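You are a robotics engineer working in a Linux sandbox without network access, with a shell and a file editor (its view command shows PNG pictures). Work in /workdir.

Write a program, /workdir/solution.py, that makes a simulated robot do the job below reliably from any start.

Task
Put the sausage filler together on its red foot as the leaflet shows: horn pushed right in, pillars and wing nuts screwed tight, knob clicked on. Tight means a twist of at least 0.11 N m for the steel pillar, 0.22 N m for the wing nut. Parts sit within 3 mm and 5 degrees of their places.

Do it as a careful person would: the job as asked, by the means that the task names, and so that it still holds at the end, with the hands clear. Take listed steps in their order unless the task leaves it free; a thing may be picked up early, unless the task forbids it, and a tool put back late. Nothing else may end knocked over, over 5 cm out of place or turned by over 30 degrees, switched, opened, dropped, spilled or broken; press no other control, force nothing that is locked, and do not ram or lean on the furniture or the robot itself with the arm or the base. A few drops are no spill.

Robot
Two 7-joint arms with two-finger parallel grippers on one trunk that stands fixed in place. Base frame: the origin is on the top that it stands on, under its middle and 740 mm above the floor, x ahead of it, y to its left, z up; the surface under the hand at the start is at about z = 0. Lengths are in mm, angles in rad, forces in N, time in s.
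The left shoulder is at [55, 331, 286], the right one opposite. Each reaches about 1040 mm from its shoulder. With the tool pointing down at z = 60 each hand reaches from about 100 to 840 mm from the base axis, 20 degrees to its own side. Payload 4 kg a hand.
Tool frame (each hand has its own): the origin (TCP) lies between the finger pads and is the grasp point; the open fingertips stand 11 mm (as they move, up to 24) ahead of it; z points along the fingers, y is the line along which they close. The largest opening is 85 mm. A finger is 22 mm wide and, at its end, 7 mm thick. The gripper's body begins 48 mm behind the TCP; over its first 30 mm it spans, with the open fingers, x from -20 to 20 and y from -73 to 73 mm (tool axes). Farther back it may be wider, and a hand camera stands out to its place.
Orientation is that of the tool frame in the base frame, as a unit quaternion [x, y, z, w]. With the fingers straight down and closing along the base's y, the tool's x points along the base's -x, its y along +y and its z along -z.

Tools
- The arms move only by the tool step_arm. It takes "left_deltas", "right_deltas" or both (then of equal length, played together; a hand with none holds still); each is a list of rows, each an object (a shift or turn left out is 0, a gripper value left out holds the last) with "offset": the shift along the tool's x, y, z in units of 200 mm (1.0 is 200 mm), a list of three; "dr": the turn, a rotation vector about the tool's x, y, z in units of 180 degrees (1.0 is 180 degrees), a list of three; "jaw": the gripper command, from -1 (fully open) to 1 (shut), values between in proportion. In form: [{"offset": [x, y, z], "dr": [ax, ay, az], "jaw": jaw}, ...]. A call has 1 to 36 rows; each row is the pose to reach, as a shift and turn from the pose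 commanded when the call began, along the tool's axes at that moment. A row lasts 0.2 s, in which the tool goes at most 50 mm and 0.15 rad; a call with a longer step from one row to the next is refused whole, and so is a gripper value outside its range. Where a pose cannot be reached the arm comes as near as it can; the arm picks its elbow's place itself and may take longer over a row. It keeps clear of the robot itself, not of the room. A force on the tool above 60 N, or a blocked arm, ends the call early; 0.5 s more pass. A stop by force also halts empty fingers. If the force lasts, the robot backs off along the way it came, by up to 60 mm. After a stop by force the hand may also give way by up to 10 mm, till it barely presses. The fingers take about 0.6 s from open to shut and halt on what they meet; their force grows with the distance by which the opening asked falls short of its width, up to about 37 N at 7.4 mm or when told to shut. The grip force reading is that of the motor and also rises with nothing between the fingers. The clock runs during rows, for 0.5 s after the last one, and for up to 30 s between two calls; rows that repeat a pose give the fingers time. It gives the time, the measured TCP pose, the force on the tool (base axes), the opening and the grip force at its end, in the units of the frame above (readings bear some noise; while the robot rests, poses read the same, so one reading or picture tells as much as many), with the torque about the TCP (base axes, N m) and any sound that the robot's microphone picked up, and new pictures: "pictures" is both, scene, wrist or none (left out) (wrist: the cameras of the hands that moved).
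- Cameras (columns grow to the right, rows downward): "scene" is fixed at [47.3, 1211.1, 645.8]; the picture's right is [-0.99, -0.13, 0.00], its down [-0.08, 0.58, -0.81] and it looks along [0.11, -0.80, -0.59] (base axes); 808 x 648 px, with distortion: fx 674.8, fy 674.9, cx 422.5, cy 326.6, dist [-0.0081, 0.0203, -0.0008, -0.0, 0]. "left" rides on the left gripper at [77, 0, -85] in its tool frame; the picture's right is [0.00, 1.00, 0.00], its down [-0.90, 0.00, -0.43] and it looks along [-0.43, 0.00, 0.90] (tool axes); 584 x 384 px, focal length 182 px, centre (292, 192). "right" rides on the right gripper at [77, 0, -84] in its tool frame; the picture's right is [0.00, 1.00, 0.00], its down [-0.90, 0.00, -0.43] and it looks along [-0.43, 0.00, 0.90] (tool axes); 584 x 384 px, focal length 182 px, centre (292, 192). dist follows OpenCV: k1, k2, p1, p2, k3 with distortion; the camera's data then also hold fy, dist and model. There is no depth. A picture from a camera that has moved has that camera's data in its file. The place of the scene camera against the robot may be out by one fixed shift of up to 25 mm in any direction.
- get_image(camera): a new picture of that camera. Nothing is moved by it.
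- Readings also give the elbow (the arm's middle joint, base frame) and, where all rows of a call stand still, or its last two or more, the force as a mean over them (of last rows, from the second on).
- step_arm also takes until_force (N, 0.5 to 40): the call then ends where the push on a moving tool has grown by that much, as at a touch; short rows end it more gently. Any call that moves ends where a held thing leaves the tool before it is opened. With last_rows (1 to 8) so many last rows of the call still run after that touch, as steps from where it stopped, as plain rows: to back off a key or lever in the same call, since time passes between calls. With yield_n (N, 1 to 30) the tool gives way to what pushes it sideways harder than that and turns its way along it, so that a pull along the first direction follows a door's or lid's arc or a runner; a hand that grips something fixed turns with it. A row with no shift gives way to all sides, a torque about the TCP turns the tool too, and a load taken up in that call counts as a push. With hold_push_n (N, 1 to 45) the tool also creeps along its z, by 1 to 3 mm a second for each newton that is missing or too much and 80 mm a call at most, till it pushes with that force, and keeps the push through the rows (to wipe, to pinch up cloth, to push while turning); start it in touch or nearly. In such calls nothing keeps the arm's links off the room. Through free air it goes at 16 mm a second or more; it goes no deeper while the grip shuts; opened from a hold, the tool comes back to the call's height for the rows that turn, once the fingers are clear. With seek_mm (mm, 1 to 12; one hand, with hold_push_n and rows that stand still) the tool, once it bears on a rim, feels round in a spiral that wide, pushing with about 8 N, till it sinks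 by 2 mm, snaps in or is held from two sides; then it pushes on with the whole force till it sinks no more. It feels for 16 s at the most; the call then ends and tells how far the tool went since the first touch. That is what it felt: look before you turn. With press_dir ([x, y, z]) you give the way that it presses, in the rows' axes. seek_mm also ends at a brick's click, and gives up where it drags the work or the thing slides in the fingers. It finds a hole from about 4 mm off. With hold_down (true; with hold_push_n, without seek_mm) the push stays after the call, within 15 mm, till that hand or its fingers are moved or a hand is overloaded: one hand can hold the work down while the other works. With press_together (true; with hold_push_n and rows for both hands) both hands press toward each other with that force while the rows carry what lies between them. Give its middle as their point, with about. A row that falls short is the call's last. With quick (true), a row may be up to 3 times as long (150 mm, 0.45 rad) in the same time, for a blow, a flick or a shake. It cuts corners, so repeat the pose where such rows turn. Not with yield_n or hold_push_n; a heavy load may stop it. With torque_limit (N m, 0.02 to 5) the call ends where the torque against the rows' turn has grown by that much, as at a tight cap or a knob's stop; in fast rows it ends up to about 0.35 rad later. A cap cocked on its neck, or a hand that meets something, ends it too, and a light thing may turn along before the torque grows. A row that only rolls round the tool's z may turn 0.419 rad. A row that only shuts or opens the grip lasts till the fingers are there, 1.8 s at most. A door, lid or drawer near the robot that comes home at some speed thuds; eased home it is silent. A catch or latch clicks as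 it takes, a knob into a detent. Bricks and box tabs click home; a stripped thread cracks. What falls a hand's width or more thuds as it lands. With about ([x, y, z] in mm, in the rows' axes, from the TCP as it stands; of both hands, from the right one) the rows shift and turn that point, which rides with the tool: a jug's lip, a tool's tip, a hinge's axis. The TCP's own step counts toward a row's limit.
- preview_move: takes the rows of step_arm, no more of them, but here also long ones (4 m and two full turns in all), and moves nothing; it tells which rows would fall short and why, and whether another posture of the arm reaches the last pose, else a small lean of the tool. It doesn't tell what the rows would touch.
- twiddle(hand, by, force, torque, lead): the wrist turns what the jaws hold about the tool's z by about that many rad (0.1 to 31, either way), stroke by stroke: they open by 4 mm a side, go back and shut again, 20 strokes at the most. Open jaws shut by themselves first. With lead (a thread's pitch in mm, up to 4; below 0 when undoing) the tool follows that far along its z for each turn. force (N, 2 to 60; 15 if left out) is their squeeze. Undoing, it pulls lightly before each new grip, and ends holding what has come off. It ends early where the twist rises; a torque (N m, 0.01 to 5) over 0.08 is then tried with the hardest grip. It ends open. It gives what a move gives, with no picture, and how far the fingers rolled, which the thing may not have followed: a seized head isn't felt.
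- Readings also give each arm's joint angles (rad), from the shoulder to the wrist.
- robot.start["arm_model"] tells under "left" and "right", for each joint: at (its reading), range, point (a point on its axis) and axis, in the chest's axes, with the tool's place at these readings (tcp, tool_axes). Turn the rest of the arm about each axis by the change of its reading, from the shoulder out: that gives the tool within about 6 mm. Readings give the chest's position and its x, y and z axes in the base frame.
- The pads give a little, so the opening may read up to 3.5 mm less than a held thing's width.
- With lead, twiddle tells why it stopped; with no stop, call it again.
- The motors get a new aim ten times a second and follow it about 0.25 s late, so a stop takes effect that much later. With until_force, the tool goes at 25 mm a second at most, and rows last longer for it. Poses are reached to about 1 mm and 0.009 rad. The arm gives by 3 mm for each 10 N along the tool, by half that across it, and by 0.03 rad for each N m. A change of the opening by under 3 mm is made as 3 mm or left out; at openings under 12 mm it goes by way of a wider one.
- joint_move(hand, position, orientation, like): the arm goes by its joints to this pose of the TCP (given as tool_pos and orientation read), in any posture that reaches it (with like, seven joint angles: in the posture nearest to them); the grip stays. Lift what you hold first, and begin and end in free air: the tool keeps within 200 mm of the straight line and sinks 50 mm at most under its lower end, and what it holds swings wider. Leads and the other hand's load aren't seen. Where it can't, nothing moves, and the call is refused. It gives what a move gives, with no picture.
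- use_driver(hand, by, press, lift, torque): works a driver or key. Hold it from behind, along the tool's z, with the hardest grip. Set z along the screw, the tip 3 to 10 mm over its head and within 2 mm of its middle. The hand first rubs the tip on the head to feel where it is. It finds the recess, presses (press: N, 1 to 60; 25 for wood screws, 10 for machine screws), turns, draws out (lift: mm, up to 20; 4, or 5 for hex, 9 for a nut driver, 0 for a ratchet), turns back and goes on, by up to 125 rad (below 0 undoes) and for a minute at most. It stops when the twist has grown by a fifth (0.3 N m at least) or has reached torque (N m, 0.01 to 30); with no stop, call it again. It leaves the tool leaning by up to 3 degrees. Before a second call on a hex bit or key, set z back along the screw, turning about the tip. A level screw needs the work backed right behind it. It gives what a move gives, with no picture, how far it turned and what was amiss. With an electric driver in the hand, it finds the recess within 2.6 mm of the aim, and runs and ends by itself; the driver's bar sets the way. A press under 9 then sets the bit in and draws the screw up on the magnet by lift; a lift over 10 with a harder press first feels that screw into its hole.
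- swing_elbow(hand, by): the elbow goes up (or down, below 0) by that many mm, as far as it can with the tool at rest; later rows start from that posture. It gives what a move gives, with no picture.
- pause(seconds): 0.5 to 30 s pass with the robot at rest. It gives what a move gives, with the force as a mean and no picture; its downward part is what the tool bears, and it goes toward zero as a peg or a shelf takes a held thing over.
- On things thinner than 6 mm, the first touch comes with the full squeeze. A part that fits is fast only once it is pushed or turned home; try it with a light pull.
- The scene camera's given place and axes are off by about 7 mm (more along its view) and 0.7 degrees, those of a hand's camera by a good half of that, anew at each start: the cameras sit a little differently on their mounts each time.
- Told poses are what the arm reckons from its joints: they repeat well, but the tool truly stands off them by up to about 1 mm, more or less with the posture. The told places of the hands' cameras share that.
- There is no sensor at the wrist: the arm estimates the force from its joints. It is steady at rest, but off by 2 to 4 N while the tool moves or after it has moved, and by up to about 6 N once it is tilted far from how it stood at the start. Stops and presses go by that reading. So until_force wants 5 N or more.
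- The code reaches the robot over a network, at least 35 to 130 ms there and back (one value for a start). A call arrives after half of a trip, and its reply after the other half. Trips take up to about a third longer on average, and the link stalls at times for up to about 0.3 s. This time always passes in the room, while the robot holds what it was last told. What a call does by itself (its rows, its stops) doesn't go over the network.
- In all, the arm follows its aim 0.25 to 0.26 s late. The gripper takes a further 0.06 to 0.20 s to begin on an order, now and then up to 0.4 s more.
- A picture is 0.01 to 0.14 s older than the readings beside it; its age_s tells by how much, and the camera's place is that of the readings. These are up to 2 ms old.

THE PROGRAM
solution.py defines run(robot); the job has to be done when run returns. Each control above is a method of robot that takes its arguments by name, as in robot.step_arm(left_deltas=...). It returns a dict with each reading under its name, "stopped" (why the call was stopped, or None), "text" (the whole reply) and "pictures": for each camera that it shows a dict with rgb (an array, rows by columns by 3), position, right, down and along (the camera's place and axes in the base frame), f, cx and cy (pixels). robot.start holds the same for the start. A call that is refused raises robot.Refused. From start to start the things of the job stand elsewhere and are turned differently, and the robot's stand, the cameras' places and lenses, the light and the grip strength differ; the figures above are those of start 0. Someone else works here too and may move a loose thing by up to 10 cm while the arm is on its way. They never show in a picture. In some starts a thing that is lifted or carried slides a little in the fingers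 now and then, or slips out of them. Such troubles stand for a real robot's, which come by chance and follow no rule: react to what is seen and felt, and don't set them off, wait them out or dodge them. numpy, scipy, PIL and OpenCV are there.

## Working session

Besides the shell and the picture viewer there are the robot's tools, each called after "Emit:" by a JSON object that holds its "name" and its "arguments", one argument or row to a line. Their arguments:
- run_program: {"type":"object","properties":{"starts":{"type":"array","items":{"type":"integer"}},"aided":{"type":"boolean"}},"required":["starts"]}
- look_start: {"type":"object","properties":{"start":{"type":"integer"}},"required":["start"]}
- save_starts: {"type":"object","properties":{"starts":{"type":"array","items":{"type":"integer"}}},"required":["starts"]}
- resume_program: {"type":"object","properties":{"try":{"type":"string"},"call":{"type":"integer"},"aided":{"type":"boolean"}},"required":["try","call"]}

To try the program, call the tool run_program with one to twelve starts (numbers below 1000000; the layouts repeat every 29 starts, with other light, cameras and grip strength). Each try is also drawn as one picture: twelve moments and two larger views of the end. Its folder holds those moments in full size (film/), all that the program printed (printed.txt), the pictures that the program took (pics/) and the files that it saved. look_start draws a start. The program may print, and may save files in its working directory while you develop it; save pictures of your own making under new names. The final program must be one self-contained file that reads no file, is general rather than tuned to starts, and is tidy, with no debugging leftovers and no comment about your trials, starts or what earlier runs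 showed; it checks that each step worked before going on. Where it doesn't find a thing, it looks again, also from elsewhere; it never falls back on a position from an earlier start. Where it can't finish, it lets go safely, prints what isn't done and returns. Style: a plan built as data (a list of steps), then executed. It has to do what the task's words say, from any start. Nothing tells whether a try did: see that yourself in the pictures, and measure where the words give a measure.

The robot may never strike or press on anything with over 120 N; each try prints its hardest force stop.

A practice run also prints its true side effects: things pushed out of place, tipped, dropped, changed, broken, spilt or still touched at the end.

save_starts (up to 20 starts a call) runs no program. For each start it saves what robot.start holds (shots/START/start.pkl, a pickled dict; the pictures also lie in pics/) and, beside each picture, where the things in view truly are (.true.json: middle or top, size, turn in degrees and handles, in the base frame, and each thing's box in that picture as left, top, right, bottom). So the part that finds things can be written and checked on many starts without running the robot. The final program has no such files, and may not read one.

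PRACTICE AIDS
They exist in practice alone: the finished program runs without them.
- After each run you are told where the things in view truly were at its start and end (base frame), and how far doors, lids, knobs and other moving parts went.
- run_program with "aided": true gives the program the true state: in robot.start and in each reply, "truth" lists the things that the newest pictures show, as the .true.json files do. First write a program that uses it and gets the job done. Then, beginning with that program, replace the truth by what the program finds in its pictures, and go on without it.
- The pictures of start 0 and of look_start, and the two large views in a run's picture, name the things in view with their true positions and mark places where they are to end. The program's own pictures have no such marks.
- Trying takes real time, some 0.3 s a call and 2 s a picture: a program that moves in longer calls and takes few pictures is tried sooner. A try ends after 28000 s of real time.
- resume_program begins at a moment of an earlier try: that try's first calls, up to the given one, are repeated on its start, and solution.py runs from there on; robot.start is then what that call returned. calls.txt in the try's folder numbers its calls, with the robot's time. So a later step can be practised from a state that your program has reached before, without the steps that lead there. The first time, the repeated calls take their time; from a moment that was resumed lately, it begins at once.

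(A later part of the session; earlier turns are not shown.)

```bash
cd /workdir; cat src/00_head.py src/10_geometry.py src/20_parts.py
```

```text
"""Put the sausage filler together on its red foot, in the order of the leaflet.

Lengths are in mm, angles in rad, forces in N; places are in the robot's base frame.
"""
from collections import Counter, namedtuple
from contextlib import suppress
from dataclasses import dataclass
from functools import cache, cached_property
from itertools import pairwise, product

import cv2
import numpy as np
from scipy.sparse import csr_array
from scipy.sparse.csgraph import dijkstra
from scipy.spatial import ConvexHull, Delaunay, KDTree
from scipy.spatial.transform import Rotation

PI = np.pi
X, Y, Z = np.eye(3)
# ------------------------------------------------------------------ geometry

def wrap(angle, period=2 * PI):
    return (angle + period / 2) % period - period / 2


def turn(vector):
    return Rotation.from_rotvec(vector).as_matrix()


def turn_of(matrix):
    return Rotation.from_matrix(matrix).as_rotvec()


def heading(yaw):
    return np.array([np.cos(yaw), np.sin(yaw), 0.0])


def ring_of(radius, count):
    return [radius * heading(2 * PI * k / count) for k in range(count)]


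def bearing(vector):
    return np.arctan2(vector[1], vector[0])


def length(vector):
    return np.linalg.norm(vector, axis=-1)


class Pose(namedtuple("Pose", "p R")):
    """A place p and axes R (as columns)."""

    def __matmul__(self, other):
        return Pose(self.apply(other.p), self.R @ other.R)

    def apply(self, points):
        return np.asarray(points, float) @ self.R.T + self.p

    def inverse(self):
        return Pose(-self.p @ self.R, self.R.T)

    def moved(self, shift):
        return Pose(self.p + shift, self.R)

    def at_height(self, z):
        return self.moved((z - self.p[2]) * Z)

    def nudged(self, change, about=(0, 0, 0)):
        """Shifted by change[:3], and turned by change[3:] about a point of its own."""
        R = turn(change[3:]) @ self.R
        return Pose(self.apply(about) + change[:3] - R @ about, R)

    @property
    def stands(self):
        """Whether its z is more or less plumb."""
        return abs(self.R[2, 2]) > 0.8

    @property
    def yaw(self):
        return np.arctan2(-self.R[0, 1], self.R[1, 1])


def spun(pose, count):
    """The pose in so many positions round its own z."""
    return [pose @ upright(0, 0, 0, 2 * PI * k / count) for k in range(count)]


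def upright(x, y, z=0.0, yaw=0.0):
    return Pose(np.array([x, y, z], float), turn(yaw * Z))


def pointing_down(yaw, tilt=0.0):
    """Tool axes whose camera faces along yaw; a tilt swings the fingers to the camera's side."""
    return turn(yaw * Z) @ np.diag([-1.0, 1.0, -1.0]) @ turn(tilt * Y)


class Solid:
    """A convex piece between two polygons, with sample points along its edges."""

    def __init__(self, lower, upper, outlined=True, opaque=True):
        self.corners = np.vstack([lower, upper])
        self.planes = np.unique(ConvexHull(self.corners).equations.round(5), axis=0)
        self.outlined, self.opaque = outlined, opaque

    def edges(self, spacing):
        """Rows of point, direction and the normals of the two faces that meet there."""
        lower, upper = np.split(self.corners, 2)
        pairs = [(lower, np.roll(lower, 1, 0)), (upper, np.roll(upper, 1, 0)), (lower, upper)]
        for starts, ends in pairs if self.opaque else pairs[1:2]:
            for a, b in zip(starts, ends):
                touching = np.abs(self.planes @ np.append((a + b) / 2, 1)) < 0.01
                faces = self.planes[touching, :3]
                other = faces[np.argmin(faces @ faces[0])]
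                normals = (faces[0], other) if self.opaque else (self.top, self.top)
                count = max(1, round(length(b - a) / spacing))
                for t in (np.arange(count) + 0.5) / count:
                    yield np.r_[a + t * (b - a), (b - a) / length(b - a), *normals]

    @property
    def top(self):
        lower, upper = np.split(self.corners, 2)
        axis = upper.mean(0) - lower.mean(0)
        return axis / length(axis)

    def hides(self, points, eye):
        """Which of the points lie behind or inside this piece, as seen from the eye."""
        depth = points @ self.planes[:, :3].T + self.planes[:, 3] + 0.4
        slope = (eye - points) @ self.planes[:, :3].T
        share = -depth / np.where(np.abs(slope) < 1e-9, 1e-9, slope)
        enters = np.where(slope < 0, share, 0).max(1)
        leaves = np.where(slope >= 0, share, 1).min(1)
        return enters < leaves


def rod(radius, start, end, end_radius=None, sides=32, at=(0, 0), along=Z, **options):
    """A cylinder, cone or prism; along=X lays it down, and at is then (y, z)."""
    angles = 2 * PI * np.arange(sides) / sides
    ring = np.c_[np.cos(angles), np.sin(angles)]
    order = [0, 1, 2] if along is Z else [2, 0, 1]
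    ends = [(radius, start), (end_radius or radius, end)]
    return Solid(*[np.c_[r * ring + at, np.full(sides, h)][:, order] for r, h in ends], **options)


def hole(radius, height, **options):
    return rod(radius, height - 1, height, opaque=False, **options)


def box(xs, ys, zs, **options):
    outline = [(xs[0], ys[0]), (xs[1], ys[0]), (xs[1], ys[1]), (xs[0], ys[1])]
    return Solid(*[np.array([(x, y, z) for x, y in outline], float) for z in zs], **options)


class Shape:
    """A thing made of convex pieces; of a smooth one only the contour shows."""

    def __init__(self, *solids, spacing=2.5, smooth=False):
        self.solids, self.spacing, self.smooth = solids, spacing, smooth

    @cached_property
    def edges(self):
        return np.array([row for solid in self.solids if solid.outlined
                         for row in solid.edges(self.spacing)])

    @cached_property
    def corners(self):
        return np.vstack([solid.corners for solid in self.solids])

    @cached_property
    def middle(self):
        return (self.corners.min(0) + self.corners.max(0)) / 2

    def holds(self, point, margin):
        return any((solid.planes @ np.append(point, 1)).max() < margin for solid in self.solids)

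    def hides(self, points, eye):
        return np.any([solid.hides(points, eye) for solid in self.solids if solid.opaque], axis=0)

    def outline(self, eye):
        """Points and directions of the edges that show from the eye, in the shape's own axes."""
        points, directions, first, second = np.split(self.edges, 4, axis=1)
        facing = [((eye - points) * normal).sum(1) > 0 for normal in (first, second)]
        cosine = (first * second).sum(1)
        sharp = (cosine < 0.8) | (cosine > 0.9999)
        shows = (facing[0] ^ facing[1]) | (sharp & facing[0])
        beyond = self.smooth * (points[shows] - eye)
        shows[shows] = ~self.hides(points[shows] + beyond, eye)
        return points[shows], directions[shows]


def paint(image, pixels, value):
    """Fill the convex hull of the pixels."""
    cv2.fillConvexPoly(image, cv2.convexHull(pixels.round().astype(np.int32)), np.atleast_1d(value).astype(float).tolist())


def warp(image, homography, size):
    return cv2.warpPerspective(image, homography, size, flags=cv2.INTER_LINEAR | cv2.WARP_INVERSE_MAP)


def grow(image, radius):
    size = 2 * round(radius) + 1
    return cv2.dilate(image, cv2.getStructuringElement(cv2.MORPH_ELLIPSE, (size, size)))
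# ------------------------------------------------------------------ the kit

STUD_SPAN = 62.0
SOCKET_FACE, SOCKET_HEIGHT = -62.0, 34.0
BOSS_TOP, STUD_TOP, SHOULDER, SPIGOT_TOP = 30.0, 37.5, 55.0, 75.0
BLOCK_TOP, PIN_SPAN = 16.0, 30.0


def wing(side):
    outline = [(7.3, 1.8), (18.8, 8.4), (18.8, 20.5), (12.5, 20.5), (7.3, 10)]
    return Solid(*[np.array([(side * x, y, z) for x, z in outline]) for y in (-1.8, 1.8)])


FOOT = Shape(
    box((-46, 46), (-87.7, 87.7), (0, 9.5)),
    rod(34, 9.5, SHOULDER, outlined=False),
    rod(25.9, SHOULDER, SPIGOT_TOP - 2),
    hole(9, SPIGOT_TOP),
    rod(15, SOCKET_FACE, -30, at=(0, SOCKET_HEIGHT), along=X),
    *[rod(12, 9.5, BOSS_TOP, at=(0, y), outlined=False) for y in (-STUD_SPAN, STUD_SPAN)],
    *[rod(3.8, BOSS_TOP, STUD_TOP, at=(0, y), sides=16) for y in (-STUD_SPAN, STUD_SPAN)],
    *[rod(6, 9.5, 14, at=(x, y), sides=6) for x in (-33, 33) for y in (-75, 75)])
HORN = Shape(rod(5.7, -51, 1.5, 8.2, at=(0, 12.5), along=X),
             rod(14.6, 1.5, 27, sides=6, at=(0, 12.5), along=X),
             rod(9.1, 27, 51, at=(0, 12.5), along=X))
PILLAR = Shape(rod(9.7, 0, 10), rod(7.6, 10, 93), rod(9.9, 93, 123.3, sides=6),
               rod(3.8, 123.3, 144.4, sides=16))
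BLOCK = Shape(box((-60, 60), (-30, 30), (0, BLOCK_TOP)))
RING = Shape(rod(30, 0, 8), hole(26.3, 8))
BARREL = Shape(rod(29, 0, 90), hole(26, 90))
PISTON = Shape(rod(25.6, 0, 14), rod(6, 14, 132, sides=16))
CROSSBAR = Shape(box((-78, 78), (-14, 14), (0, 14)), hole(6.6, 14),
                 *[hole(4.5, 14, at=(x, 0), sides=16) for x in (-STUD_SPAN, STUD_SPAN)])
NUT = Shape(rod(9.1, 0, 10), hole(4.2, 10, sides=16), wing(1), wing(-1), spacing=1.5)
BUFFER = Shape(rod(13, 0, 14), hole(7.4, 14))
KNOB = Shape(rod(13.8, 0, 20.5), rod(21, 20.5, 30), rod(21, 30, 33, 16), smooth=True)

ROUND = 24

# A way to lie: the turn from upright, the height at which the outline shows best, what it stands on.
Rest = namedtuple("Rest", "tilt level floor", defaults=[0.0])


class Pinch(namedtuple("Pinch", "point bite width lean squeeze yaw", defaults=[-1.0, 0.0, 0.0])):
    """A way to grip: the point between the pads, how far the fingertips pass it, the width there, the
    most that the tool may lean when it fits the part (below 0: the grip is only for righting the part),
    the opening asked for, and the turn from closing along y."""

@dataclass(frozen=True, eq=False)
class Kind:
    """A kind of thing. Its tint is how it stands out from the table: lighter, redder, yellower."""

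    name: str
    shape: Shape
    tint: tuple
    symmetry: int
    rests: tuple
    pinches: tuple = ()

    def resting(self, rest):
        """Its pose when it lies that way with its middle over the origin."""
        R = turn(rest.tilt)
        lowest = (self.shape.corners @ R[2]).min()
        return Pose(np.r_[-(R @ self.shape.middle)[:2], rest.floor - lowest], R)

    def settled(self, pose):
        """The pose out of the table, and rolled so that its y is level where that makes no difference."""
        if self.symmetry > 2 and not pose.stands:
            pose = pose @ upright(0, 0, 0, np.arctan2(-pose.R[2, 1], -pose.R[2, 0]))
        return pose.moved(max(0, -pose.apply(self.shape.corners)[:, 2].min()) * Z)

    def is_round(self, pose):
        return self.symmetry == ROUND and pose.stands

    def alike(self, pose):
        """The poses that cannot be told from this one and leave the same side down."""
        return spun(pose, self.symmetry if pose.stands else 1)


RED, ORANGE, BRASS, WOOD = (0, 0.94, -0.29), (0.2, 0.3, 0.35), (0.1, -0.12, 0.48), (0.3, -0.14, 0)
WHITE, STEEL, DARK = (0.65, -0.5, -0.6), (0.3, -0.4, -0.5), (-0.6, -0.15, -0.3)
UP, OVER = 0 * Y, PI / 2 * Y

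KINDS = {kind.name: kind for kind in [
    Kind("foot", FOOT, RED, 1, (Rest(UP, 16),)),
    Kind("block", BLOCK, WOOD, 2, (Rest(UP, 16),)),
    Kind("horn", HORN, WHITE, 1, (Rest(UP, 12),), (Pinch((13, 0, 12.5), 10, 28.9, 1), Pinch((-22, 0, 12.5), 6, 15))),
    Kind("pillar", PILLAR, STEEL, 6, (Rest(UP, 120), Rest(UP, 136, BLOCK_TOP), Rest(OVER, 10)),
         (Pinch((0, 0, 108), 24, 17.5, 0), Pinch((0, 0, 76), 6, 15.2), Pinch((0, 0, 34), 6, 15.2))),
    Kind("ring", RING, ORANGE, ROUND, (Rest(UP, 6),), (Pinch((0, 28.2, 4), 0.5, 5.3, 0.2),)),
    Kind("barrel", BARREL, STEEL, ROUND, (Rest(UP, 88), Rest(OVER, 30)),
         (Pinch((0, 0, 72), 8, 57.3, 1), Pinch((0, 0, 30), 8, 57.3))),
    Kind("piston", PISTON, WHITE, ROUND, (Rest(UP, 12), Rest(1.735 * Y, 20)),
         (Pinch((0, 0, 116), 20, 12, 1), Pinch((0, 0, 50), 10, 12))),
    Kind("crossbar", CROSSBAR, RED, 2, (Rest(UP, 12),), (Pinch((0, 0, 7), 5, 28.1, 1), Pinch((40, 0, 7), 5, 28.1))),
    Kind("nut", NUT, BRASS, 2, (Rest(UP, 12), Rest(PI / 2 * X, 10), Rest(PI * X, 16)),
         (Pinch((0, 0, 15), 4, 3.9, 0), Pinch((0, 0, 6), 4, 18.2), Pinch((0, 0, 14), 6, 37.6, yaw=PI / 2),
          Pinch((0, 0, 9), 4, 37.6, yaw=PI / 2))),
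    Kind("buffer", BUFFER, DARK, ROUND, (Rest(UP, 12), Rest(OVER, 13)),
         (Pinch((0, 0, 7), 5, 23.5, 0.6, squeeze=21),)),
    Kind("knob", KNOB, WOOD, ROUND, (Rest(UP, 28), Rest(PI * Y, 14), Rest(1.17 * Y, 20)),
         (Pinch((0, 0, 24.5), 7.5, 42.1, 0.6),))]}


@dataclass(eq=False)
class Part:
    """A thing on the table, where it was last seen."""

    kind: Kind
    pose: Pose = None
    lost: bool = True
    fitted: bool = False

    @property
    def middle(self):
        return self.pose.apply(self.kind.shape.middle)

    @property
    def thing(self):
        return self.kind.shape, self.pose

    def lookalikes(self):
        """Poses that look much like this one from above: of a lying part, slid along and turned end for end."""
        if self.pose.stands:
            return [self.pose]
        ends = [self.pose.nudged(np.r_[0, 0, 0, yaw * Z], self.kind.shape.middle) for yaw in (0, PI)]
        return [pose.moved(along * pose.R[:, 2] * (1, 1, 0)) for pose in ends for along in range(-24, 25, 8)]

    def holds(self, point):
        return self.kind.shape.holds(self.pose.inverse().apply(point), 6)

    def distance(self, point):
        return length((self.middle - point)[:2])
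```

```bash
cd /workdir; cat src/25_hand.py src/30_vision.py src/35_search.py
```

```text
# ------------------------------------------------------------------ the hand

def fingertip(opening):
    """How far the fingertips stand ahead of the TCP."""
    return np.sqrt(57 ** 2 - (opening / 2 - 6.3) ** 2) - 33


def hand_boxes(opening):
    """The hand as boxes (x range, y range, z range) in the tool's axes."""
    half, tip = opening / 2, fingertip(opening)
    finger = [((-11, 11), (half, half + 8), (tip - 16, tip)),
              ((-11, 11), (half, half + 11), (tip - 38, tip - 16)),
              ((-15, 15), (half - 2, half + 26), (tip - 60, tip - 40)),
              ((-19, 19), (0, 62 + half / 4), (-104, -62)),
              ((-19, 19), (half / 2, half + 31), (-62, tip - 58))]
    mirrored = [(xs, (-ys[1], -ys[0]), zs) for xs, ys, zs in finger]
    return finger + mirrored + [((-20, 20), (-30, 30), (-62, -48)),
                                ((-53, -30), (-15, 15), (-121, -85)),
                                ((-40, 40), (-40, 40), (-260, -100)),
                                ((60, 100), (-15, 15), (-125, -83)),
                                ((30, 82), (-47, 47), (-172, -143)),
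                                ((-60, 60), (-60, 60), (-360, -260))]


@cache
def hand_points(opening):
    """Points all over those faces of the hand that can come to lie underneath."""
    points = []
    for ranges in hand_boxes(opening):
        xs, ys, zs = [np.linspace(low, high, int((high - low) / 8) + 2) for low, high in ranges]
        points += [*product(xs, ys, zs[-1:]), *product(xs[[0, -1]], ys, zs)]
    return np.array(points)


def touches_hand(points, opening):
    """Whether any of these points, in the tool's axes, comes within 3 mm of the hand behind its pads."""
    return any(np.all((points > low - 3) & (points < high + 3), axis=1).any()
               for low, high in np.transpose(hand_boxes(opening), (0, 2, 1)) if high[0] > 11)
# ------------------------------------------------------------------ pictures

LENS_SPREAD = np.array([3, 3, 3, 0.006, 0.006, 0.006])
ON_TABLE = np.array([20, 20, 0, 0, 0, 0.5])
ASKEW = np.array([20, 20, 5, 0.1, 0.1, 0.5])
ON_SEAT = np.array([1.5, 1.5, 3, 0.03, 0.03, 0.3])

Fit = namedtuple("Fit", "pose support")


class Lens:
    """Where a hand's camera sits: its told mount, and the error of that mount."""

    def __init__(self):
        self.error = np.zeros(6)
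        self.sightings = []
        self.mount = self.offset = None

    def note(self, tool, camera):
        """Learn the mount, and the steady offset between told camera places and told tool places."""
        self.sightings.append((tool, camera))
        terms = np.vstack([np.c_[tool.R, np.eye(3)] for tool, _ in self.sightings] + [0.2 * np.eye(6)[3:]])
        gaps = np.concatenate([camera.p - tool.p for tool, camera in self.sightings] + [np.zeros(3)])
        place, self.offset = np.split(np.linalg.lstsq(terms, gaps, rcond=None)[0], 2)
        axes = Rotation.from_matrix([tool.R.T @ camera.R for tool, camera in self.sightings])
        self.mount = Pose(place, axes.mean().as_matrix())


class View:
    """One picture of a hand's camera."""

    def __init__(self, picture, lens, tool, opening):
        axes = np.c_[picture["right"], picture["down"], picture["along"]]
        self.told = Pose(np.array(picture["position"], float), Rotation.from_matrix(axes).as_matrix())
        self.focal = picture["f"]
        self.centre = np.array([picture["cx"], picture["cy"]]) - 0.5
        self.image = cv2.GaussianBlur(picture["rgb"].astype(np.float32), (0, 0), 0.6)
        self.lens, self.opening = lens, opening
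        lens.note(tool, self.told)

    @property
    def tool(self):
        return self.told.moved(-self.lens.offset) @ self.lens.mount.inverse()

    def camera(self, change=0):
        error = self.lens.error + change
        return self.told.moved(-self.lens.offset) @ Pose(error[:3], turn(error[3:]))

    def project(self, points, change=0):
        local = self.camera(change).inverse().apply(points)
        return self.centre + self.focal * local[..., :2] / np.maximum(local[..., 2:], 1)

    def sample(self, image, pixels, how=cv2.INTER_LINEAR):
        """The image's values at rows or grids of pixels; 0 outside it."""
        grid = np.atleast_3d(pixels.T).T.astype(np.float32)
        values = cv2.remap(image, grid, None, how)
        return values if pixels.ndim == 3 else values[0]

    @cached_property
    def fingers(self):
        return Shape(*[box(*np.add(ranges, (-1.2, 1.2))) for ranges in hand_boxes(self.opening)[:11]])

    @cached_property
    def clear(self):
        """1 where the picture shows the room, 0 on the hand and along the border."""
        mask = np.pad(np.ones(np.subtract(self.image.shape[:2], 2), np.float32), 1)
        for solid in self.fingers.solids:
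            paint(mask, self.project(self.tool.apply(np.maximum(solid.corners, (-99, -99, -92)))), 0)
        return mask

    @cached_property
    def tints(self):
        """Lightness, redness and yellowness as logarithms, so that the light only adds to them."""
        return np.log(self.image + 8) @ np.float32([[1 / 6, 1 / 6, 1 / 6], [1, -1, 0], [0, 1, -1]]).T

    def from_level(self, z):
        """The homography from the level plane at this height into the picture."""
        camera = self.camera()
        return np.c_[self.focal * X, self.focal * Y, [*self.centre, 1]] @ camera.R.T @ np.c_[X, Y, z * Z - camera.p]

    def shows(self, points):
        """Which points lie in the picture, and not behind the fingers."""
        pixels = self.project(points)
        inside = np.all((pixels > 3) & (pixels < np.array(self.image.shape[1::-1]) - 4), axis=1)
        to_tool = self.tool.inverse()
        return inside & ~self.fingers.hides(to_tool.apply(points), to_tool.apply(self.camera().p))

    def outline(self, shape, pose, screens=()):
        """The shape's edge points that show here, with their pixels and normals in the picture."""
        eye = self.camera().p
        points, directions = shape.outline(pose.inverse().apply(eye))
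        shown = self.shows(pose.apply(points))
        for screen, where in screens:
            shown &= ~screen.hides((where.inverse() @ pose).apply(points), where.inverse().apply(eye))
        points, directions = points[shown], directions[shown]
        pixels = self.project(pose.apply(points))
        along = self.project(pose.apply(points + 0.1 * directions)) - pixels
        return points, pixels, along[:, ::-1] * (1, -1) / (length(along)[:, None] + 1e-9)

    def edges_near(self, pixels, normals, reach):
        """For each pixel, how far along its normal the best edge lies, and how clear it is (0 to 1)."""
        if not len(pixels):
            return np.zeros(0), np.zeros(0)
        steps = np.arange(-reach - 1, reach + 1.01, 0.5)
        profile = self.sample(self.image, pixels[:, None] + steps[:, None] * normals[:, None], cv2.INTER_CUBIC)
        slope = length(profile[:, 2:] - profile[:, :-2])
        before, here, after, steps = slope[:, :-2], slope[:, 1:-1], slope[:, 2:], steps[2:-2]
        merit = here * (here >= before) * (here >= after) * np.exp(-0.5 * (steps / reach) ** 2)
        best = np.arange(len(pixels)), merit.argmax(1)
        bend = np.minimum(before[best] - 2 * here[best] + after[best], -1e-6)
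        offsets = steps[best[1]] + np.clip(0.25 * (before[best] - after[best]) / bend, -0.5, 0.5)
        contrast = (merit[best] > 0) * here[best] / (profile.mean((1, 2)) + 20)
        return offsets, contrast ** 2 / (contrast ** 2 + 0.15 ** 2)


def support(shape, pose, views, screens=()):
    """The share of the shape's outline that lies on edges in the pictures."""
    found = [view.edges_near(*view.outline(shape, pose, screens)[1:], 2) for view in views]
    offsets, clearness = np.hstack(found)
    return (clearness * np.exp(-0.5 * (offsets / 0.7) ** 2)).sum() / (len(offsets) + 10)


def fit(shape, pose, views, spread, reaches=(6, 4, 2.5, 1.5, 1.5), axes=np.eye(3), about=(0, 0, 0),
        screens=(), lens=None):
    """Lay the shape's outline on the edges in the pictures.

    spread tells how far the pose may be off, along and about the given axes. With a lens, that
    camera's place on the hand is corrected too. Screens are (shape, pose) of things in the way.
    """
    spread = np.r_[spread, LENS_SPREAD * (lens is not None)]
    free = np.flatnonzero(spread)
    drift = np.r_[np.zeros(6), lens.error if lens else np.zeros(6)]

    def changed(change):
        return pose.nudged(np.r_[axes @ change[:3], axes @ change[3:6]], np.asarray(about, float))

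    def misses(change):
        where = changed(change)
        return np.concatenate([((view.project(where.apply(points), change[6:]) - aims) * normals).sum(1)
                               for view, points, aims, normals, _ in matches])

    for reach in reaches:
        matches = []
        for view in views:
            points, pixels, normals = view.outline(shape, pose, screens)
            offsets, clearness = view.edges_near(pixels, normals, reach)
            matches.append((view, points, pixels + offsets[:, None] * normals, normals, clearness))
        clearness = np.concatenate([match[-1] for match in matches])
        miss = misses(np.zeros(12))
        slopes = np.array([(misses(1e-3 * spread * unit) - miss) / 1e-3 for unit in np.eye(12)[free]]).T
        step = np.zeros(len(free))
        for scale in reach * np.array([1, 0.5, 0.3, 0.3]):
            weighted = slopes.T * clearness / (1 + ((miss + slopes @ step) / scale) ** 2)
            step = -np.linalg.solve(weighted @ slopes + np.eye(len(free)),
                                    weighted @ miss + drift[free] / spread[free])
        change = np.zeros(12)
        change[free] = step * spread[free]
        pose, drift = changed(change), drift + change
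        if lens:
            lens.error = drift[6:]
    return Fit(pose, support(shape, pose, views, screens))
# ------------------------------------------------------------------ finding things

PIXEL, RIM = 2.0, 80.0
TALLEST = 290.0
SHADE = np.array([-0.75, 0.3, 0.1])

Sighting = namedtuple("Sighting", "rating part")


def locate(kind, pose, views, reaches, screens=(), spread=ON_TABLE):
    """Fit a thing that is at rest, in the pictures that were taken nearest to it."""
    nearest = sorted(views, key=lambda view: length(view.camera().apply(100 * Z) - pose.p))[:5]
    spread = spread * (1, 1, 1, 1, 1, not kind.is_round(pose))
    return fit(kind.shape, pose, nearest, spread, reaches, about=kind.shape.middle, screens=screens)


def sketch(kind, pose):
    """The thing's tints as seen from straight above, with shade round it and in its deep holes."""
    half = int(length(pose.apply(kind.shape.corners)[:, :2]).max() / PIXEL) + 11
    image = np.zeros((4 * (2 * half + 1), 4 * (2 * half + 1), 3), np.float32)
    pieces = [(solid, 4 * (pose.apply(solid.corners)[:, :2] / PIXEL + half) + 1.5) for solid in kind.shape.solids]
    for _, pixels in pieces:
        paint(image, pixels, 0.7 * SHADE)
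    image = cv2.GaussianBlur(image, (0, 0), 12)
    for solid, pixels in pieces:
        deep = np.ptp(solid.corners[:, 0]) < 3 * solid.corners[:, 2].max()
        paint(image, pixels, kind.tint if solid.opaque else deep * np.maximum(kind.tint + SHADE, -0.6))
    image = cv2.resize(image, None, fx=0.25, fy=0.25, interpolation=cv2.INTER_AREA)
    return np.dstack([cv2.GaussianBlur(image[..., 0], (0, 0), 0.7), cv2.GaussianBlur(image[..., 1:], (0, 0), 1.5)])


class Overview:
    """The table within a reach (along x and y) of a point as seen from above, merged from several pictures."""

    def __init__(self, views, centre, reach, screens=()):
        self.views = views
        self.pieces = [pose.apply(solid.corners) for shape, pose in screens for solid in shape.solids]
        self.xs, self.ys = np.meshgrid(*[c + np.arange(-r - RIM, r + RIM, PIXEL) for c, r in zip(centre, reach)])

    def picture(self, level):
        """The tints, sharp at this height; where the screens hide that from all sides, the table's tint."""
        xs, ys = self.xs, self.ys
        to_table = np.c_[PIXEL * X, PIXEL * Y, [xs[0, 0], ys[0, 0], 1]]
        table = np.median([view.tints[20:200:9, 200:380:9] for view in self.views], axis=(0, 1, 2))
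        total, weights = 1e-6 * table, 1e-6
        for view in self.views:
            (x, y, z), clear = view.camera().p, view.clear.copy()
            for corners in self.pieces:
                if corners[:, 2].max() > level + 10 and view.camera().inverse().apply(corners)[:, 2].min() > 10:
                    paint(clear, view.project(corners), 0)
            tints, clear = [warp(image, view.from_level(level) @ to_table, xs.shape[::-1]) for image in (view.tints, clear)]
            steepness = 1 / (1 + np.float32(((xs - x) ** 2 + (ys - y) ** 2) / (z - level) ** 2))
            weight = (clear * steepness ** 6)[..., None]
            total, weights = total + weight * tints, weights + weight
        return total / weights

    @staticmethod
    def likeness(picture, stencil):
        """For each pixel, how well the tints round it agree with the stencil."""
        window = grow(np.float32(length(stencil) > 0.3 * length(stencil).max()), 7)
        window /= window.sum()
        stencil = stencil - np.tensordot(window, stencil)
        strength = np.sqrt((window * length(stencil) ** 2).sum())
        variance = cv2.filter2D((picture ** 2).sum(2), -1, window) - (cv2.filter2D(picture, -1, window) ** 2).sum(2)
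        agreement = sum(cv2.filter2D(picture[..., k], -1, window * stencil[..., k] / strength) for k in range(3))
        return agreement / np.sqrt(np.maximum(variance, 0) + (0.4 * strength) ** 2)

    def sightings(self, kind, rests, count=10):
        """The places where the colours speak most for such a thing."""
        rim = round(RIM / PIXEL)
        within = np.pad(np.ones(np.subtract(self.xs.shape, 2 * rim), bool), rim)
        for rest in rests:
            lying = kind.resting(rest)
            period = 2 * PI / len(kind.alike(lying))
            step = period if kind.is_round(lying) else min(0.3, 9 / length(lying.apply(kind.shape.corners)[:, :2]).max())
            poses = [upright(0, 0, 0, yaw) @ lying for yaw in np.arange(0, period, step)]
            picture = self.picture(rest.level)
            scores = np.array([self.likeness(picture, sketch(kind, pose)) for pose in poses], np.float32)
            best = scores.max(0)
            peaks = zip(*np.nonzero((best == grow(best, 3)) & (best > 0.1) & within))
            for peak in sorted(peaks, key=lambda peak: -best[peak])[:count]:
                pose = poses[scores[:, *peak].argmax()].moved([self.xs[peak], self.ys[peak], 0])
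                yield Sighting(best[peak], Part(kind, pose))


def relief(view, neighbours):
    """Points of the room that this picture and its neighbours agree on."""
    def detail(of):
        fine = (of.tints - cv2.GaussianBlur(of.tints, (0, 0), 2.5)) * np.float32([2, 0.7, 0.7])
        return fine * (1 - grow(1 - of.clear, 4))[..., None]

    def mean(image):
        return cv2.blur(cv2.transform(image, np.ones((1, 3), np.float32)), (7, 7))[::2, ::2]

    left, width, height = 60, 464, 288
    from_crop = np.c_[X, Y, [left, 0, 1]]
    own, others = detail(view)[:height, left:left + width], [detail(other) for other in neighbours]
    eye, energy = view.camera().p, mean(own ** 2) + 0.002
    parallax = view.focal * max(length(other.camera().p - eye) for other in neighbours)
    levels = eye[2] - parallax / np.arange(parallax / (eye[2] + 25), parallax / max(eye[2] - TALLEST, 110))
    scores = []
    for z in levels:
        to_level = np.linalg.inv(view.from_level(z)) @ from_crop
        warped = [warp(image, other.from_level(z) @ to_level, (width, height)) for image, other in zip(others, neighbours)]
        scores.append(np.min([2 * mean(own * image) / (energy + mean(image ** 2)) for image in warped], axis=0))
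    scores, numbers = np.array(scores), np.arange(len(levels))
    best, level = scores.max(0), scores.argmax(0)
    rival = np.where(np.abs(numbers[:, None, None] - level) > 3, scores, 0).max(0)
    rows, columns = np.nonzero((best > 0.7) & (rival < best - 0.2) & (level > 0) & (level < numbers[-1]))
    below, at, above = [scores[level[rows, columns] + k, rows, columns] for k in (-1, 0, 1)]
    z = np.interp(level[rows, columns] + 0.5 * (below - above) / (below - 2 * at + above - 1e-9), numbers, levels)
    rays = np.c_[(2 * np.c_[columns + left / 2, rows] - view.centre) / view.focal, np.ones(len(z))] @ view.camera().R.T
    return eye + rays * ((z - eye[2]) / rays[:, 2])[:, None]
```

```bash
cd /workdir; cat src/40_arm.py src/50_room.py src/55_bench.py
```

```text
# ------------------------------------------------------------------ the arms

ROW_SHIFT, ROW_TURN, ROWS_PER_CALL = 45.0, 0.135, 36
LONGEST_LEG = 1.2
WIDEST = 85.0
UPPER_ARM, FOREARM, WRIST_BEHIND = 421.0, 314.5, 310.0
JOINTS_LOW = np.array([-2.2, -2.0, -1, 0.3, -2.5, 0.2, -2.9])
JOINTS_HIGH = np.array([1.55, 2.0, 1, 2.46, 2.5, 1.97, 2.9])
HALF_TURN = np.array([-0.55, 0, 0, 0, 0, 0, 2.8])  # how the left arm's joints share a clockwise half turn of the tool
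HIGH, OPEN_TABLE = 320.0, 230.0


class Trouble(Exception):
    """A move or a check that did not work out."""


class Hindrance(Trouble):
    """A move that the arm would not or could not make."""


class Absence(Trouble):
    """A part that is felt not to be on its seat."""


def line(start, end, shift=ROW_SHIFT, angle=ROW_TURN, about=(0, 0, 0)):
    """Poses along the straight way from start to end."""
    change = np.r_[end.apply(about) - start.apply(about), turn_of(end.R @ start.R.T)]
    count = int(1 + max(length(change[:3]) / shift, length(change[3:]) / angle))
    return [start.nudged(change * (k + 1) / count, np.asarray(about, float)) for k in range(count)]


class Rig:
    """The robot with its newest readings."""

    def __init__(self, robot):
        self.robot, self.readings, self.snaps = robot, robot.start, 0
        self.arms = [Arm(self, side) for side in ("left", "right")]

    def call(self, control, **arguments):
        try:
            reply = getattr(self.robot, control)(**arguments)
        except self.robot.Refused as refusal:
            raise Hindrance(f"{control} was refused: {refusal}") from refusal
        if "left_tool_pos" in reply:
            self.readings = reply
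        self.snaps += "snap" in reply["text"].partition("heard:")[2]
        if "left the tool" in reply["text"]:
            raise Trouble("the part slipped out of the fingers")
        return reply


class Arm:
    def __init__(self, rig, side):
        self.rig, self.side, self.lens = rig, side, Lens()
        self.shoulder = np.r_[rig.readings["arm_model"][side]["point"][0][:2], 0] + rig.readings["chest position"]
        self.outward = np.sign(self.shoulder[1])

    def reading(self, name):
        return np.array(self.rig.readings[f"{self.side}_{name}"], float)

    @property
    def pose(self):
        return Pose(self.reading("tool_pos"), Rotation.from_quat(self.reading("orientation")).as_matrix())

    @property
    def opening(self):
        return float(self.reading("width"))

    @property
    def sag(self):
        """Height to spare for the dip that the tool makes while the elbow comes back on top."""
        return 30 * abs(self.reading("joint angles")[2])

    def joints(self, pose):
        """The joint angles at this pose with the elbow on top; the right arm's mirror the left arm's."""
        wrist = pose.p - WRIST_BEHIND * pose.R[:, 2] - self.shoulder
        elbow = np.arccos(np.clip((wrist @ wrist - UPPER_ARM ** 2 - FOREARM ** 2) / (2 * UPPER_ARM * FOREARM), -1, 1))
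        lean = np.arctan2(length(wrist[:2]), wrist[2]) - bearing(UPPER_ARM * X + FOREARM * heading(elbow))
        rest = (turn(bearing(wrist) * Z) @ turn((lean + elbow) * Y)).T @ pose.R
        left = [-bearing(wrist), lean, 0, elbow, bearing(rest[:, 2]), np.arccos(min(rest[2, 2], 1)), -bearing(rest[2])]
        return left * self.outward ** np.arange(1, 8)

    def pose_at(self, joints):
        """The tool's pose at these joint angles, with the elbow on top."""
        swing, lean, _, elbow, twist, bend, roll = joints * self.outward ** np.arange(1, 8)
        upper, lower = [turn(-swing * Z) @ turn(angle * Y) for angle in (lean, lean + elbow)]
        R = lower @ turn(twist * Z) @ turn(bend * Y) @ turn((roll + PI) * Z)
        return Pose(self.shoulder + (UPPER_ARM * upper + FOREARM * lower + WRIST_BEHIND * R)[:, 2], R)

    def way(self, start, end, count=30):
        """The poses through which the tool passes when the joints go evenly from start to end."""
        first, last = self.joints(start), self.joints(end)
        first[6] = self.reading("joint angles")[6]
        return [self.pose_at(joints) for joints in np.linspace(first, last, count)]

    def slack(self, pose, screwing=False):
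        """How far the joints stay from their limits between this pose and high above it."""
        joints = [self.joints(pose), self.joints(pose.at_height(HIGH))]
        joints.append(joints[0] + screwing * self.outward * HALF_TURN)
        return min((joints - JOINTS_LOW).min(), (JOINTS_HIGH - joints).min())

    def perch(self, point, roll=0.0):
        """A high and easy pose from which the hand looks down on the point."""
        way = np.maximum(point, (OPEN_TABLE, -np.inf, 0)) - self.shoulder
        azimuth = self.outward * np.clip(self.outward * bearing(way), -1.1, 1.4)
        place = self.shoulder + np.clip(length(way[:2]), 270, 570) * heading(azimuth)
        return Pose(place, pointing_down(azimuth + PI + roll)).at_height(HIGH)

    def rows(self, poses, opening=None):
        jaw = {} if opening is None else {"jaw": float(np.clip(1 - 2 * opening / WIDEST, -1, 1))}
        steps = [self.pose.inverse() @ pose for pose in poses]
        return {f"{self.side}_deltas": [
            {"offset": (step.p / 200).tolist(), "dr": (turn_of(step.R) / PI).tolist(), **jaw} for step in steps]}

    def play(self, poses, opening=None, **options):
        """Follow the poses; tells whether something ended the move early."""
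        for first in range(0, len(poses), ROWS_PER_CALL):
            some = poses[first:first + ROWS_PER_CALL]
            reply = self.rig.call("step_arm", **self.rows(some, opening), **options)
            if reply["stopped"]:
                return True
            if "out of reach" in reply["text"] and length(self.pose.p - some[-1].p) > 6:
                raise Hindrance(f"the {self.side} arm does not reach {some[-1].p.round()}")
        return False

    def move(self, goal, opening=None):
        """Go straight to the goal; a hand that starts under load needs a second go."""
        for _ in range(2):
            if self.play(line(self.pose, goal), opening):
                break
            if length(self.pose.p - goal.p) < 6:
                return
        raise Trouble(f"the {self.side} hand was held up at {self.pose.p.round()}")

    def follow(self, stops):
        """Go straight from each of these poses to the next."""
        legs = [(start, end) for start, end in pairwise([self.pose, *stops]) if not np.allclose(start.p, end.p)]
        if self.play([row for start, end in legs for row in line(start, end, 35)]):
            raise Trouble(f"the {self.side} hand was held up at {self.pose.p.round()}")

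    def rise(self, height):
        """Go straight up, and on by the joints if the posture that the arm has come into does not allow that."""
        goal = self.pose.at_height(height)
        try:
            self.move(goal)
        except Hindrance:
            self.swing(goal)

    def feel(self, goal, force, pace=2.0):
        """Go slowly towards the goal, and tell whether a touch came first."""
        return self.play(line(self.pose, goal, pace), until_force=force)

    def swing(self, goal):
        """Go by the joints, which also brings the elbow back on top; in legs that stay near a straight line."""
        legs = 1 + int(abs(self.joints(goal)[0] - self.joints(self.pose)[0]) / LONGEST_LEG)
        for pose in self.way(self.pose, goal, legs + 1)[1:]:
            try:
                stopped = self.rig.call("joint_move", hand=self.side, like=self.joints(pose).tolist(),
                                        position=pose.p.tolist(),
                                        orientation=Rotation.from_matrix(pose.R).as_quat().tolist())["stopped"]
            except Hindrance:
                stopped = self.follow(self.way(self.pose, pose)[1:])
            if stopped or length(self.pose.p - pose.p) > 15:
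                raise Trouble(f"the {self.side} arm was held up at {self.pose.p.round()}")

    def spin(self, angle, **options):
        """Roll the tool, anticlockwise from above."""
        count = int(1 + abs(angle) / ROW_TURN)
        return self.play([self.pose @ upright(0, 0, 0, -angle * (k + 1) / count) for k in range(count)], **options)

    def grip(self, opening):
        self.play([self.pose], opening)

    def look(self):
        picture = self.rig.call("get_image", camera=self.side)["pictures"][self.side]
        return View(picture, self.lens, self.pose, self.opening)
# ------------------------------------------------------------------ the room

CELL = 2.0
MAP_CORNER, MAP_SIZE = np.array([-300.0, -1300.0]), (650, 1300)
BARE = -100.0


class Room:
    """How high things stand over the table, cell by cell."""

    def __init__(self, heights=None):
        self.heights = heights = np.full(MAP_SIZE, BARE, np.float32) if heights is None else heights
        self.grown = cache(lambda margin: grow(heights, margin / CELL))

    @staticmethod
    def cells(points):
        return tuple(np.clip(((points[..., :2] - MAP_CORNER) / CELL + 0.5).astype(int), 0, np.subtract(MAP_SIZE, 1)).T)

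    def with_points(self, clouds):
        """With those points that stand clearly above the table and that another cloud bears out."""
        clouds, heights = [cloud[cloud[:, 2] > 14] for cloud in clouds], self.heights.copy()
        everything = KDTree(np.vstack(clouds))
        for cloud in clouds:
            near_all, near_own = [tree.query_ball_point(cloud, 8, return_length=True) for tree in (everything, KDTree(cloud))]
            sure = cloud[(near_all >= 8) & (near_all - near_own >= 3)]
            np.maximum.at(heights, self.cells(sure), sure[:, 2])
        return Room(grow(heights, 1))

    def with_things(self, things):
        pieces = [pose.apply(solid.corners) for shape, pose in things for solid in shape.solids]
        layer = Room().heights
        for corners in sorted(pieces, key=lambda corners: corners[:, 2].max()):
            paint(layer, (corners[:, 1::-1] - MAP_CORNER[::-1]) / CELL, corners[:, 2].max())
        return Room(np.maximum(self.heights, layer))

    def without(self, things, margin):
        """Without what was seen of these things."""
        theirs = Room().with_things(things).grown(margin)
        return Room(np.where(self.heights < theirs + 40, np.float32(BARE), self.heights))

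    def overlap(self, points, margin):
        """How far the points would have to rise to pass over all that stands within the margin."""
        return (self.grown(margin)[self.cells(points)] - points[:, 2]).max()
# ------------------------------------------------------------------ the bench

SEEN, FAIRLY_SEEN, CLEARLY_SEEN = 0.22, 0.38, 0.55
LIKELY = 0.12
MAST = Shape(rod(50, 0, 110), box((-120, 74), (-30, 30), (0, 110)), rod(24, 110, 400))
ARM_BASE = Shape(rod(50, 0, 400))


class Bench:
    """What is known of the table: the kit's things, and the room that everything else takes up."""

    def __init__(self, names, chest, shoulders):
        self.parts = [Part(KINDS[name]) for name in ("foot", "block", *names)]
        self.foot, self.block = self.parts[:2]
        self.posts = [(MAST, upright(*chest[:2]))] + [(ARM_BASE, upright(*place[:2])) for place in shoulders]
        self.others = Room()
        self.kit_area, self.survey, self.first_places, self.letdowns = None, [], [], []

    def known(self, *but):
        return [part for part in self.parts if not part.lost and part not in but]

    def loose(self, *but):
        return [part for part in self.known(*but) if part.kind.pinches and not part.fitted]

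    def things(self, *but):
        return [part.thing for part in self.known(*but)] + self.posts

    def screens(self, part):
        """The things that may hide some of this part."""
        return [(shape, pose) for shape, pose in self.things(part) if part.distance(pose.apply(shape.middle)) < 180]

    def room(self, *but, extra=()):
        """The room that is taken up, also by lost parts that may still be where they were."""
        return self.others.with_things([part.thing for part in self.parts if part.pose and part not in but] + list(extra))

    def landing(self, part, pose):
        """The part's pose when it has fallen straight down from this one."""
        points = pose.apply(part.kind.shape.edges[:, :3])
        return pose.moved(np.clip(self.room(part).overlap(points, 12), -points[:, 2].min(), 0) * Z)

    def give_up(self, part):
        """Count the part as lost, and put less trust in further sightings of it at this place."""
        part.lost = True
        self.letdowns.append(Part(part.kind, part.pose))

    def chart(self, sweeps):
        """Take note of all that is no part of the kit, and of the area over which the kit is spread."""
        clouds = [relief(view, (before, after)) for sweep in sweeps
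                  for before, view, after in zip(sweep, sweep[1:], sweep[2:])]
        self.others = Room().with_points(clouds).without([part.thing for part in self.known()], 20).without(self.posts, 45)
        self.survey, self.first_places = sum(sweeps, []), [Part(part.kind, part.pose) for part in self.known()]
        self.kit_area = Delaunay(np.vstack([part.pose.apply(part.kind.shape.corners)[:, :2] for part in self.known()]))

    def confirm(self, part, views):
        """Bring the part's place up to date; it counts as lost if the pictures do not show it there."""
        def from_guess(shift):
            return locate(part.kind, part.pose.moved(shift), views, (2.5, 2, 1.5, 1.5), self.screens(part))

        seen = from_guess(0)
        if seen.support < CLEARLY_SEEN:
            seen = max([seen, *map(from_guess, ring_of(3.5, 6) + ring_of(7, 10))], key=lambda found: found.support)
        if seen.support < SEEN:
            self.give_up(part)
        else:
            part.pose = seen.pose

    def seek_on_seat(self, part, seat, entry, views):
        """See whether a part that was lost over its seat has come down on it, right in or not."""
        guesses = [upright(*seat.p + height * Z, part.pose.yaw) for height in range(0, entry - 4, 5)]
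        seen = max((locate(part.kind, pose, views, (3, 2, 1.5), self.screens(part), ON_SEAT) for pose in guesses),
                   key=lambda found: found.support)
        if seen.support > FAIRLY_SEEN:
            part.pose, part.lost = seen.pose, False

    def examine(self, sighting, views, strayed):
        """Rate a sighting by its edges too.

        A part that has strayed may rest askew on other things, and edges that were there from the first are not its own.
        """
        likeness, part = sighting
        kind, screens = part.kind, self.screens(part)
        if self.others.overlap(part.middle[None], 0) > part.middle[2] + 25:
            return Sighting(0, part)
        laid, old = locate(kind, part.pose, views, (3, 2, 1.5), screens), 0
        if strayed and not any(first.kind is kind and first.distance(part.middle) < 25 for first in self.first_places):
            old = locate(kind, laid.pose, self.survey, (2, 1.5)).support
        if strayed and likeness * (CLEARLY_SEEN - old) > LIKELY:
            propped = Room().with_things(screens).overlap(laid.pose.apply(kind.shape.edges[:, :3]), 2) > 2
            fits = [locate(kind, pose.moved(lift * Z), views, (4, 3, 2, 1.5), screens, ASKEW if propped else ON_TABLE)
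                    for pose in part.lookalikes() for lift in (0, 10)[:1 + propped]]
            laid = max([laid._replace(support=laid.support + 0.03), *fits], key=lambda found: found.support)
        found = Part(kind, kind.settled(laid.pose))
        trust = 0.7 ** sum(other.kind is kind and other.distance(found.middle) < 20
                           and abs(other.pose.R[2] @ found.pose.R[2]) > 0.9 for other in self.letdowns)
        return Sighting(trust * likeness * (laid.support - old), found)

    def search(self, overview, parts, strayed=False):
        """Give each lost part the best sighting of its kind that no other thing accounts for."""
        kinds = {part.kind: None for part in parts if part.lost}
        sightings = [self.examine(sighting, overview.views, strayed) for kind in kinds for sighting in
                     overview.sightings(kind, [rest for rest in kind.rests if strayed or not rest.tilt.any()])]
        for rating, found in sorted(sightings, key=lambda sighting: -sighting.rating):
            seeker = next((part for part in parts if part.lost and part.kind is found.kind), None)
            if seeker and rating > LIKELY and not any(
                    other.holds(found.middle) or found.holds(other.middle) for other in self.known()):
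                seeker.pose, seeker.lost = found.pose, False
                if self.others.overlap(found.middle[None], 0) > 0:
                    self.others = self.others.without([found.thing], 20)

    def free_spots(self, room, shape, poses, count=6):
        """These poses of the shape, moved to the roomiest places amid the kit that lie well apart from each other."""
        space = CELL * cv2.distanceTransform(np.uint8(room.heights == BARE), cv2.DIST_L2, 5)
        places = np.array([*product(range(200, 500, 10), self.foot.pose.p[1] + np.arange(-400, 400, 10), [0])])
        places = places[self.kit_area.find_simplex(places[:, :2]) >= 0]
        gaps = np.array([space[Room.cells(places[:, None] + pose.apply(shape.edges[::4, :3]))].min(0) for pose in poses])
        spots = []
        for k in np.argsort(-gaps.max(0)):
            if len(spots) < count and all(length(places[k] - places[spot]) > 90 for spot in spots):
                spots.append(k)
        return [pose.moved(places[k]) for k in spots for pose, gap in zip(poses, gaps[:, k]) if gap > 12]
```

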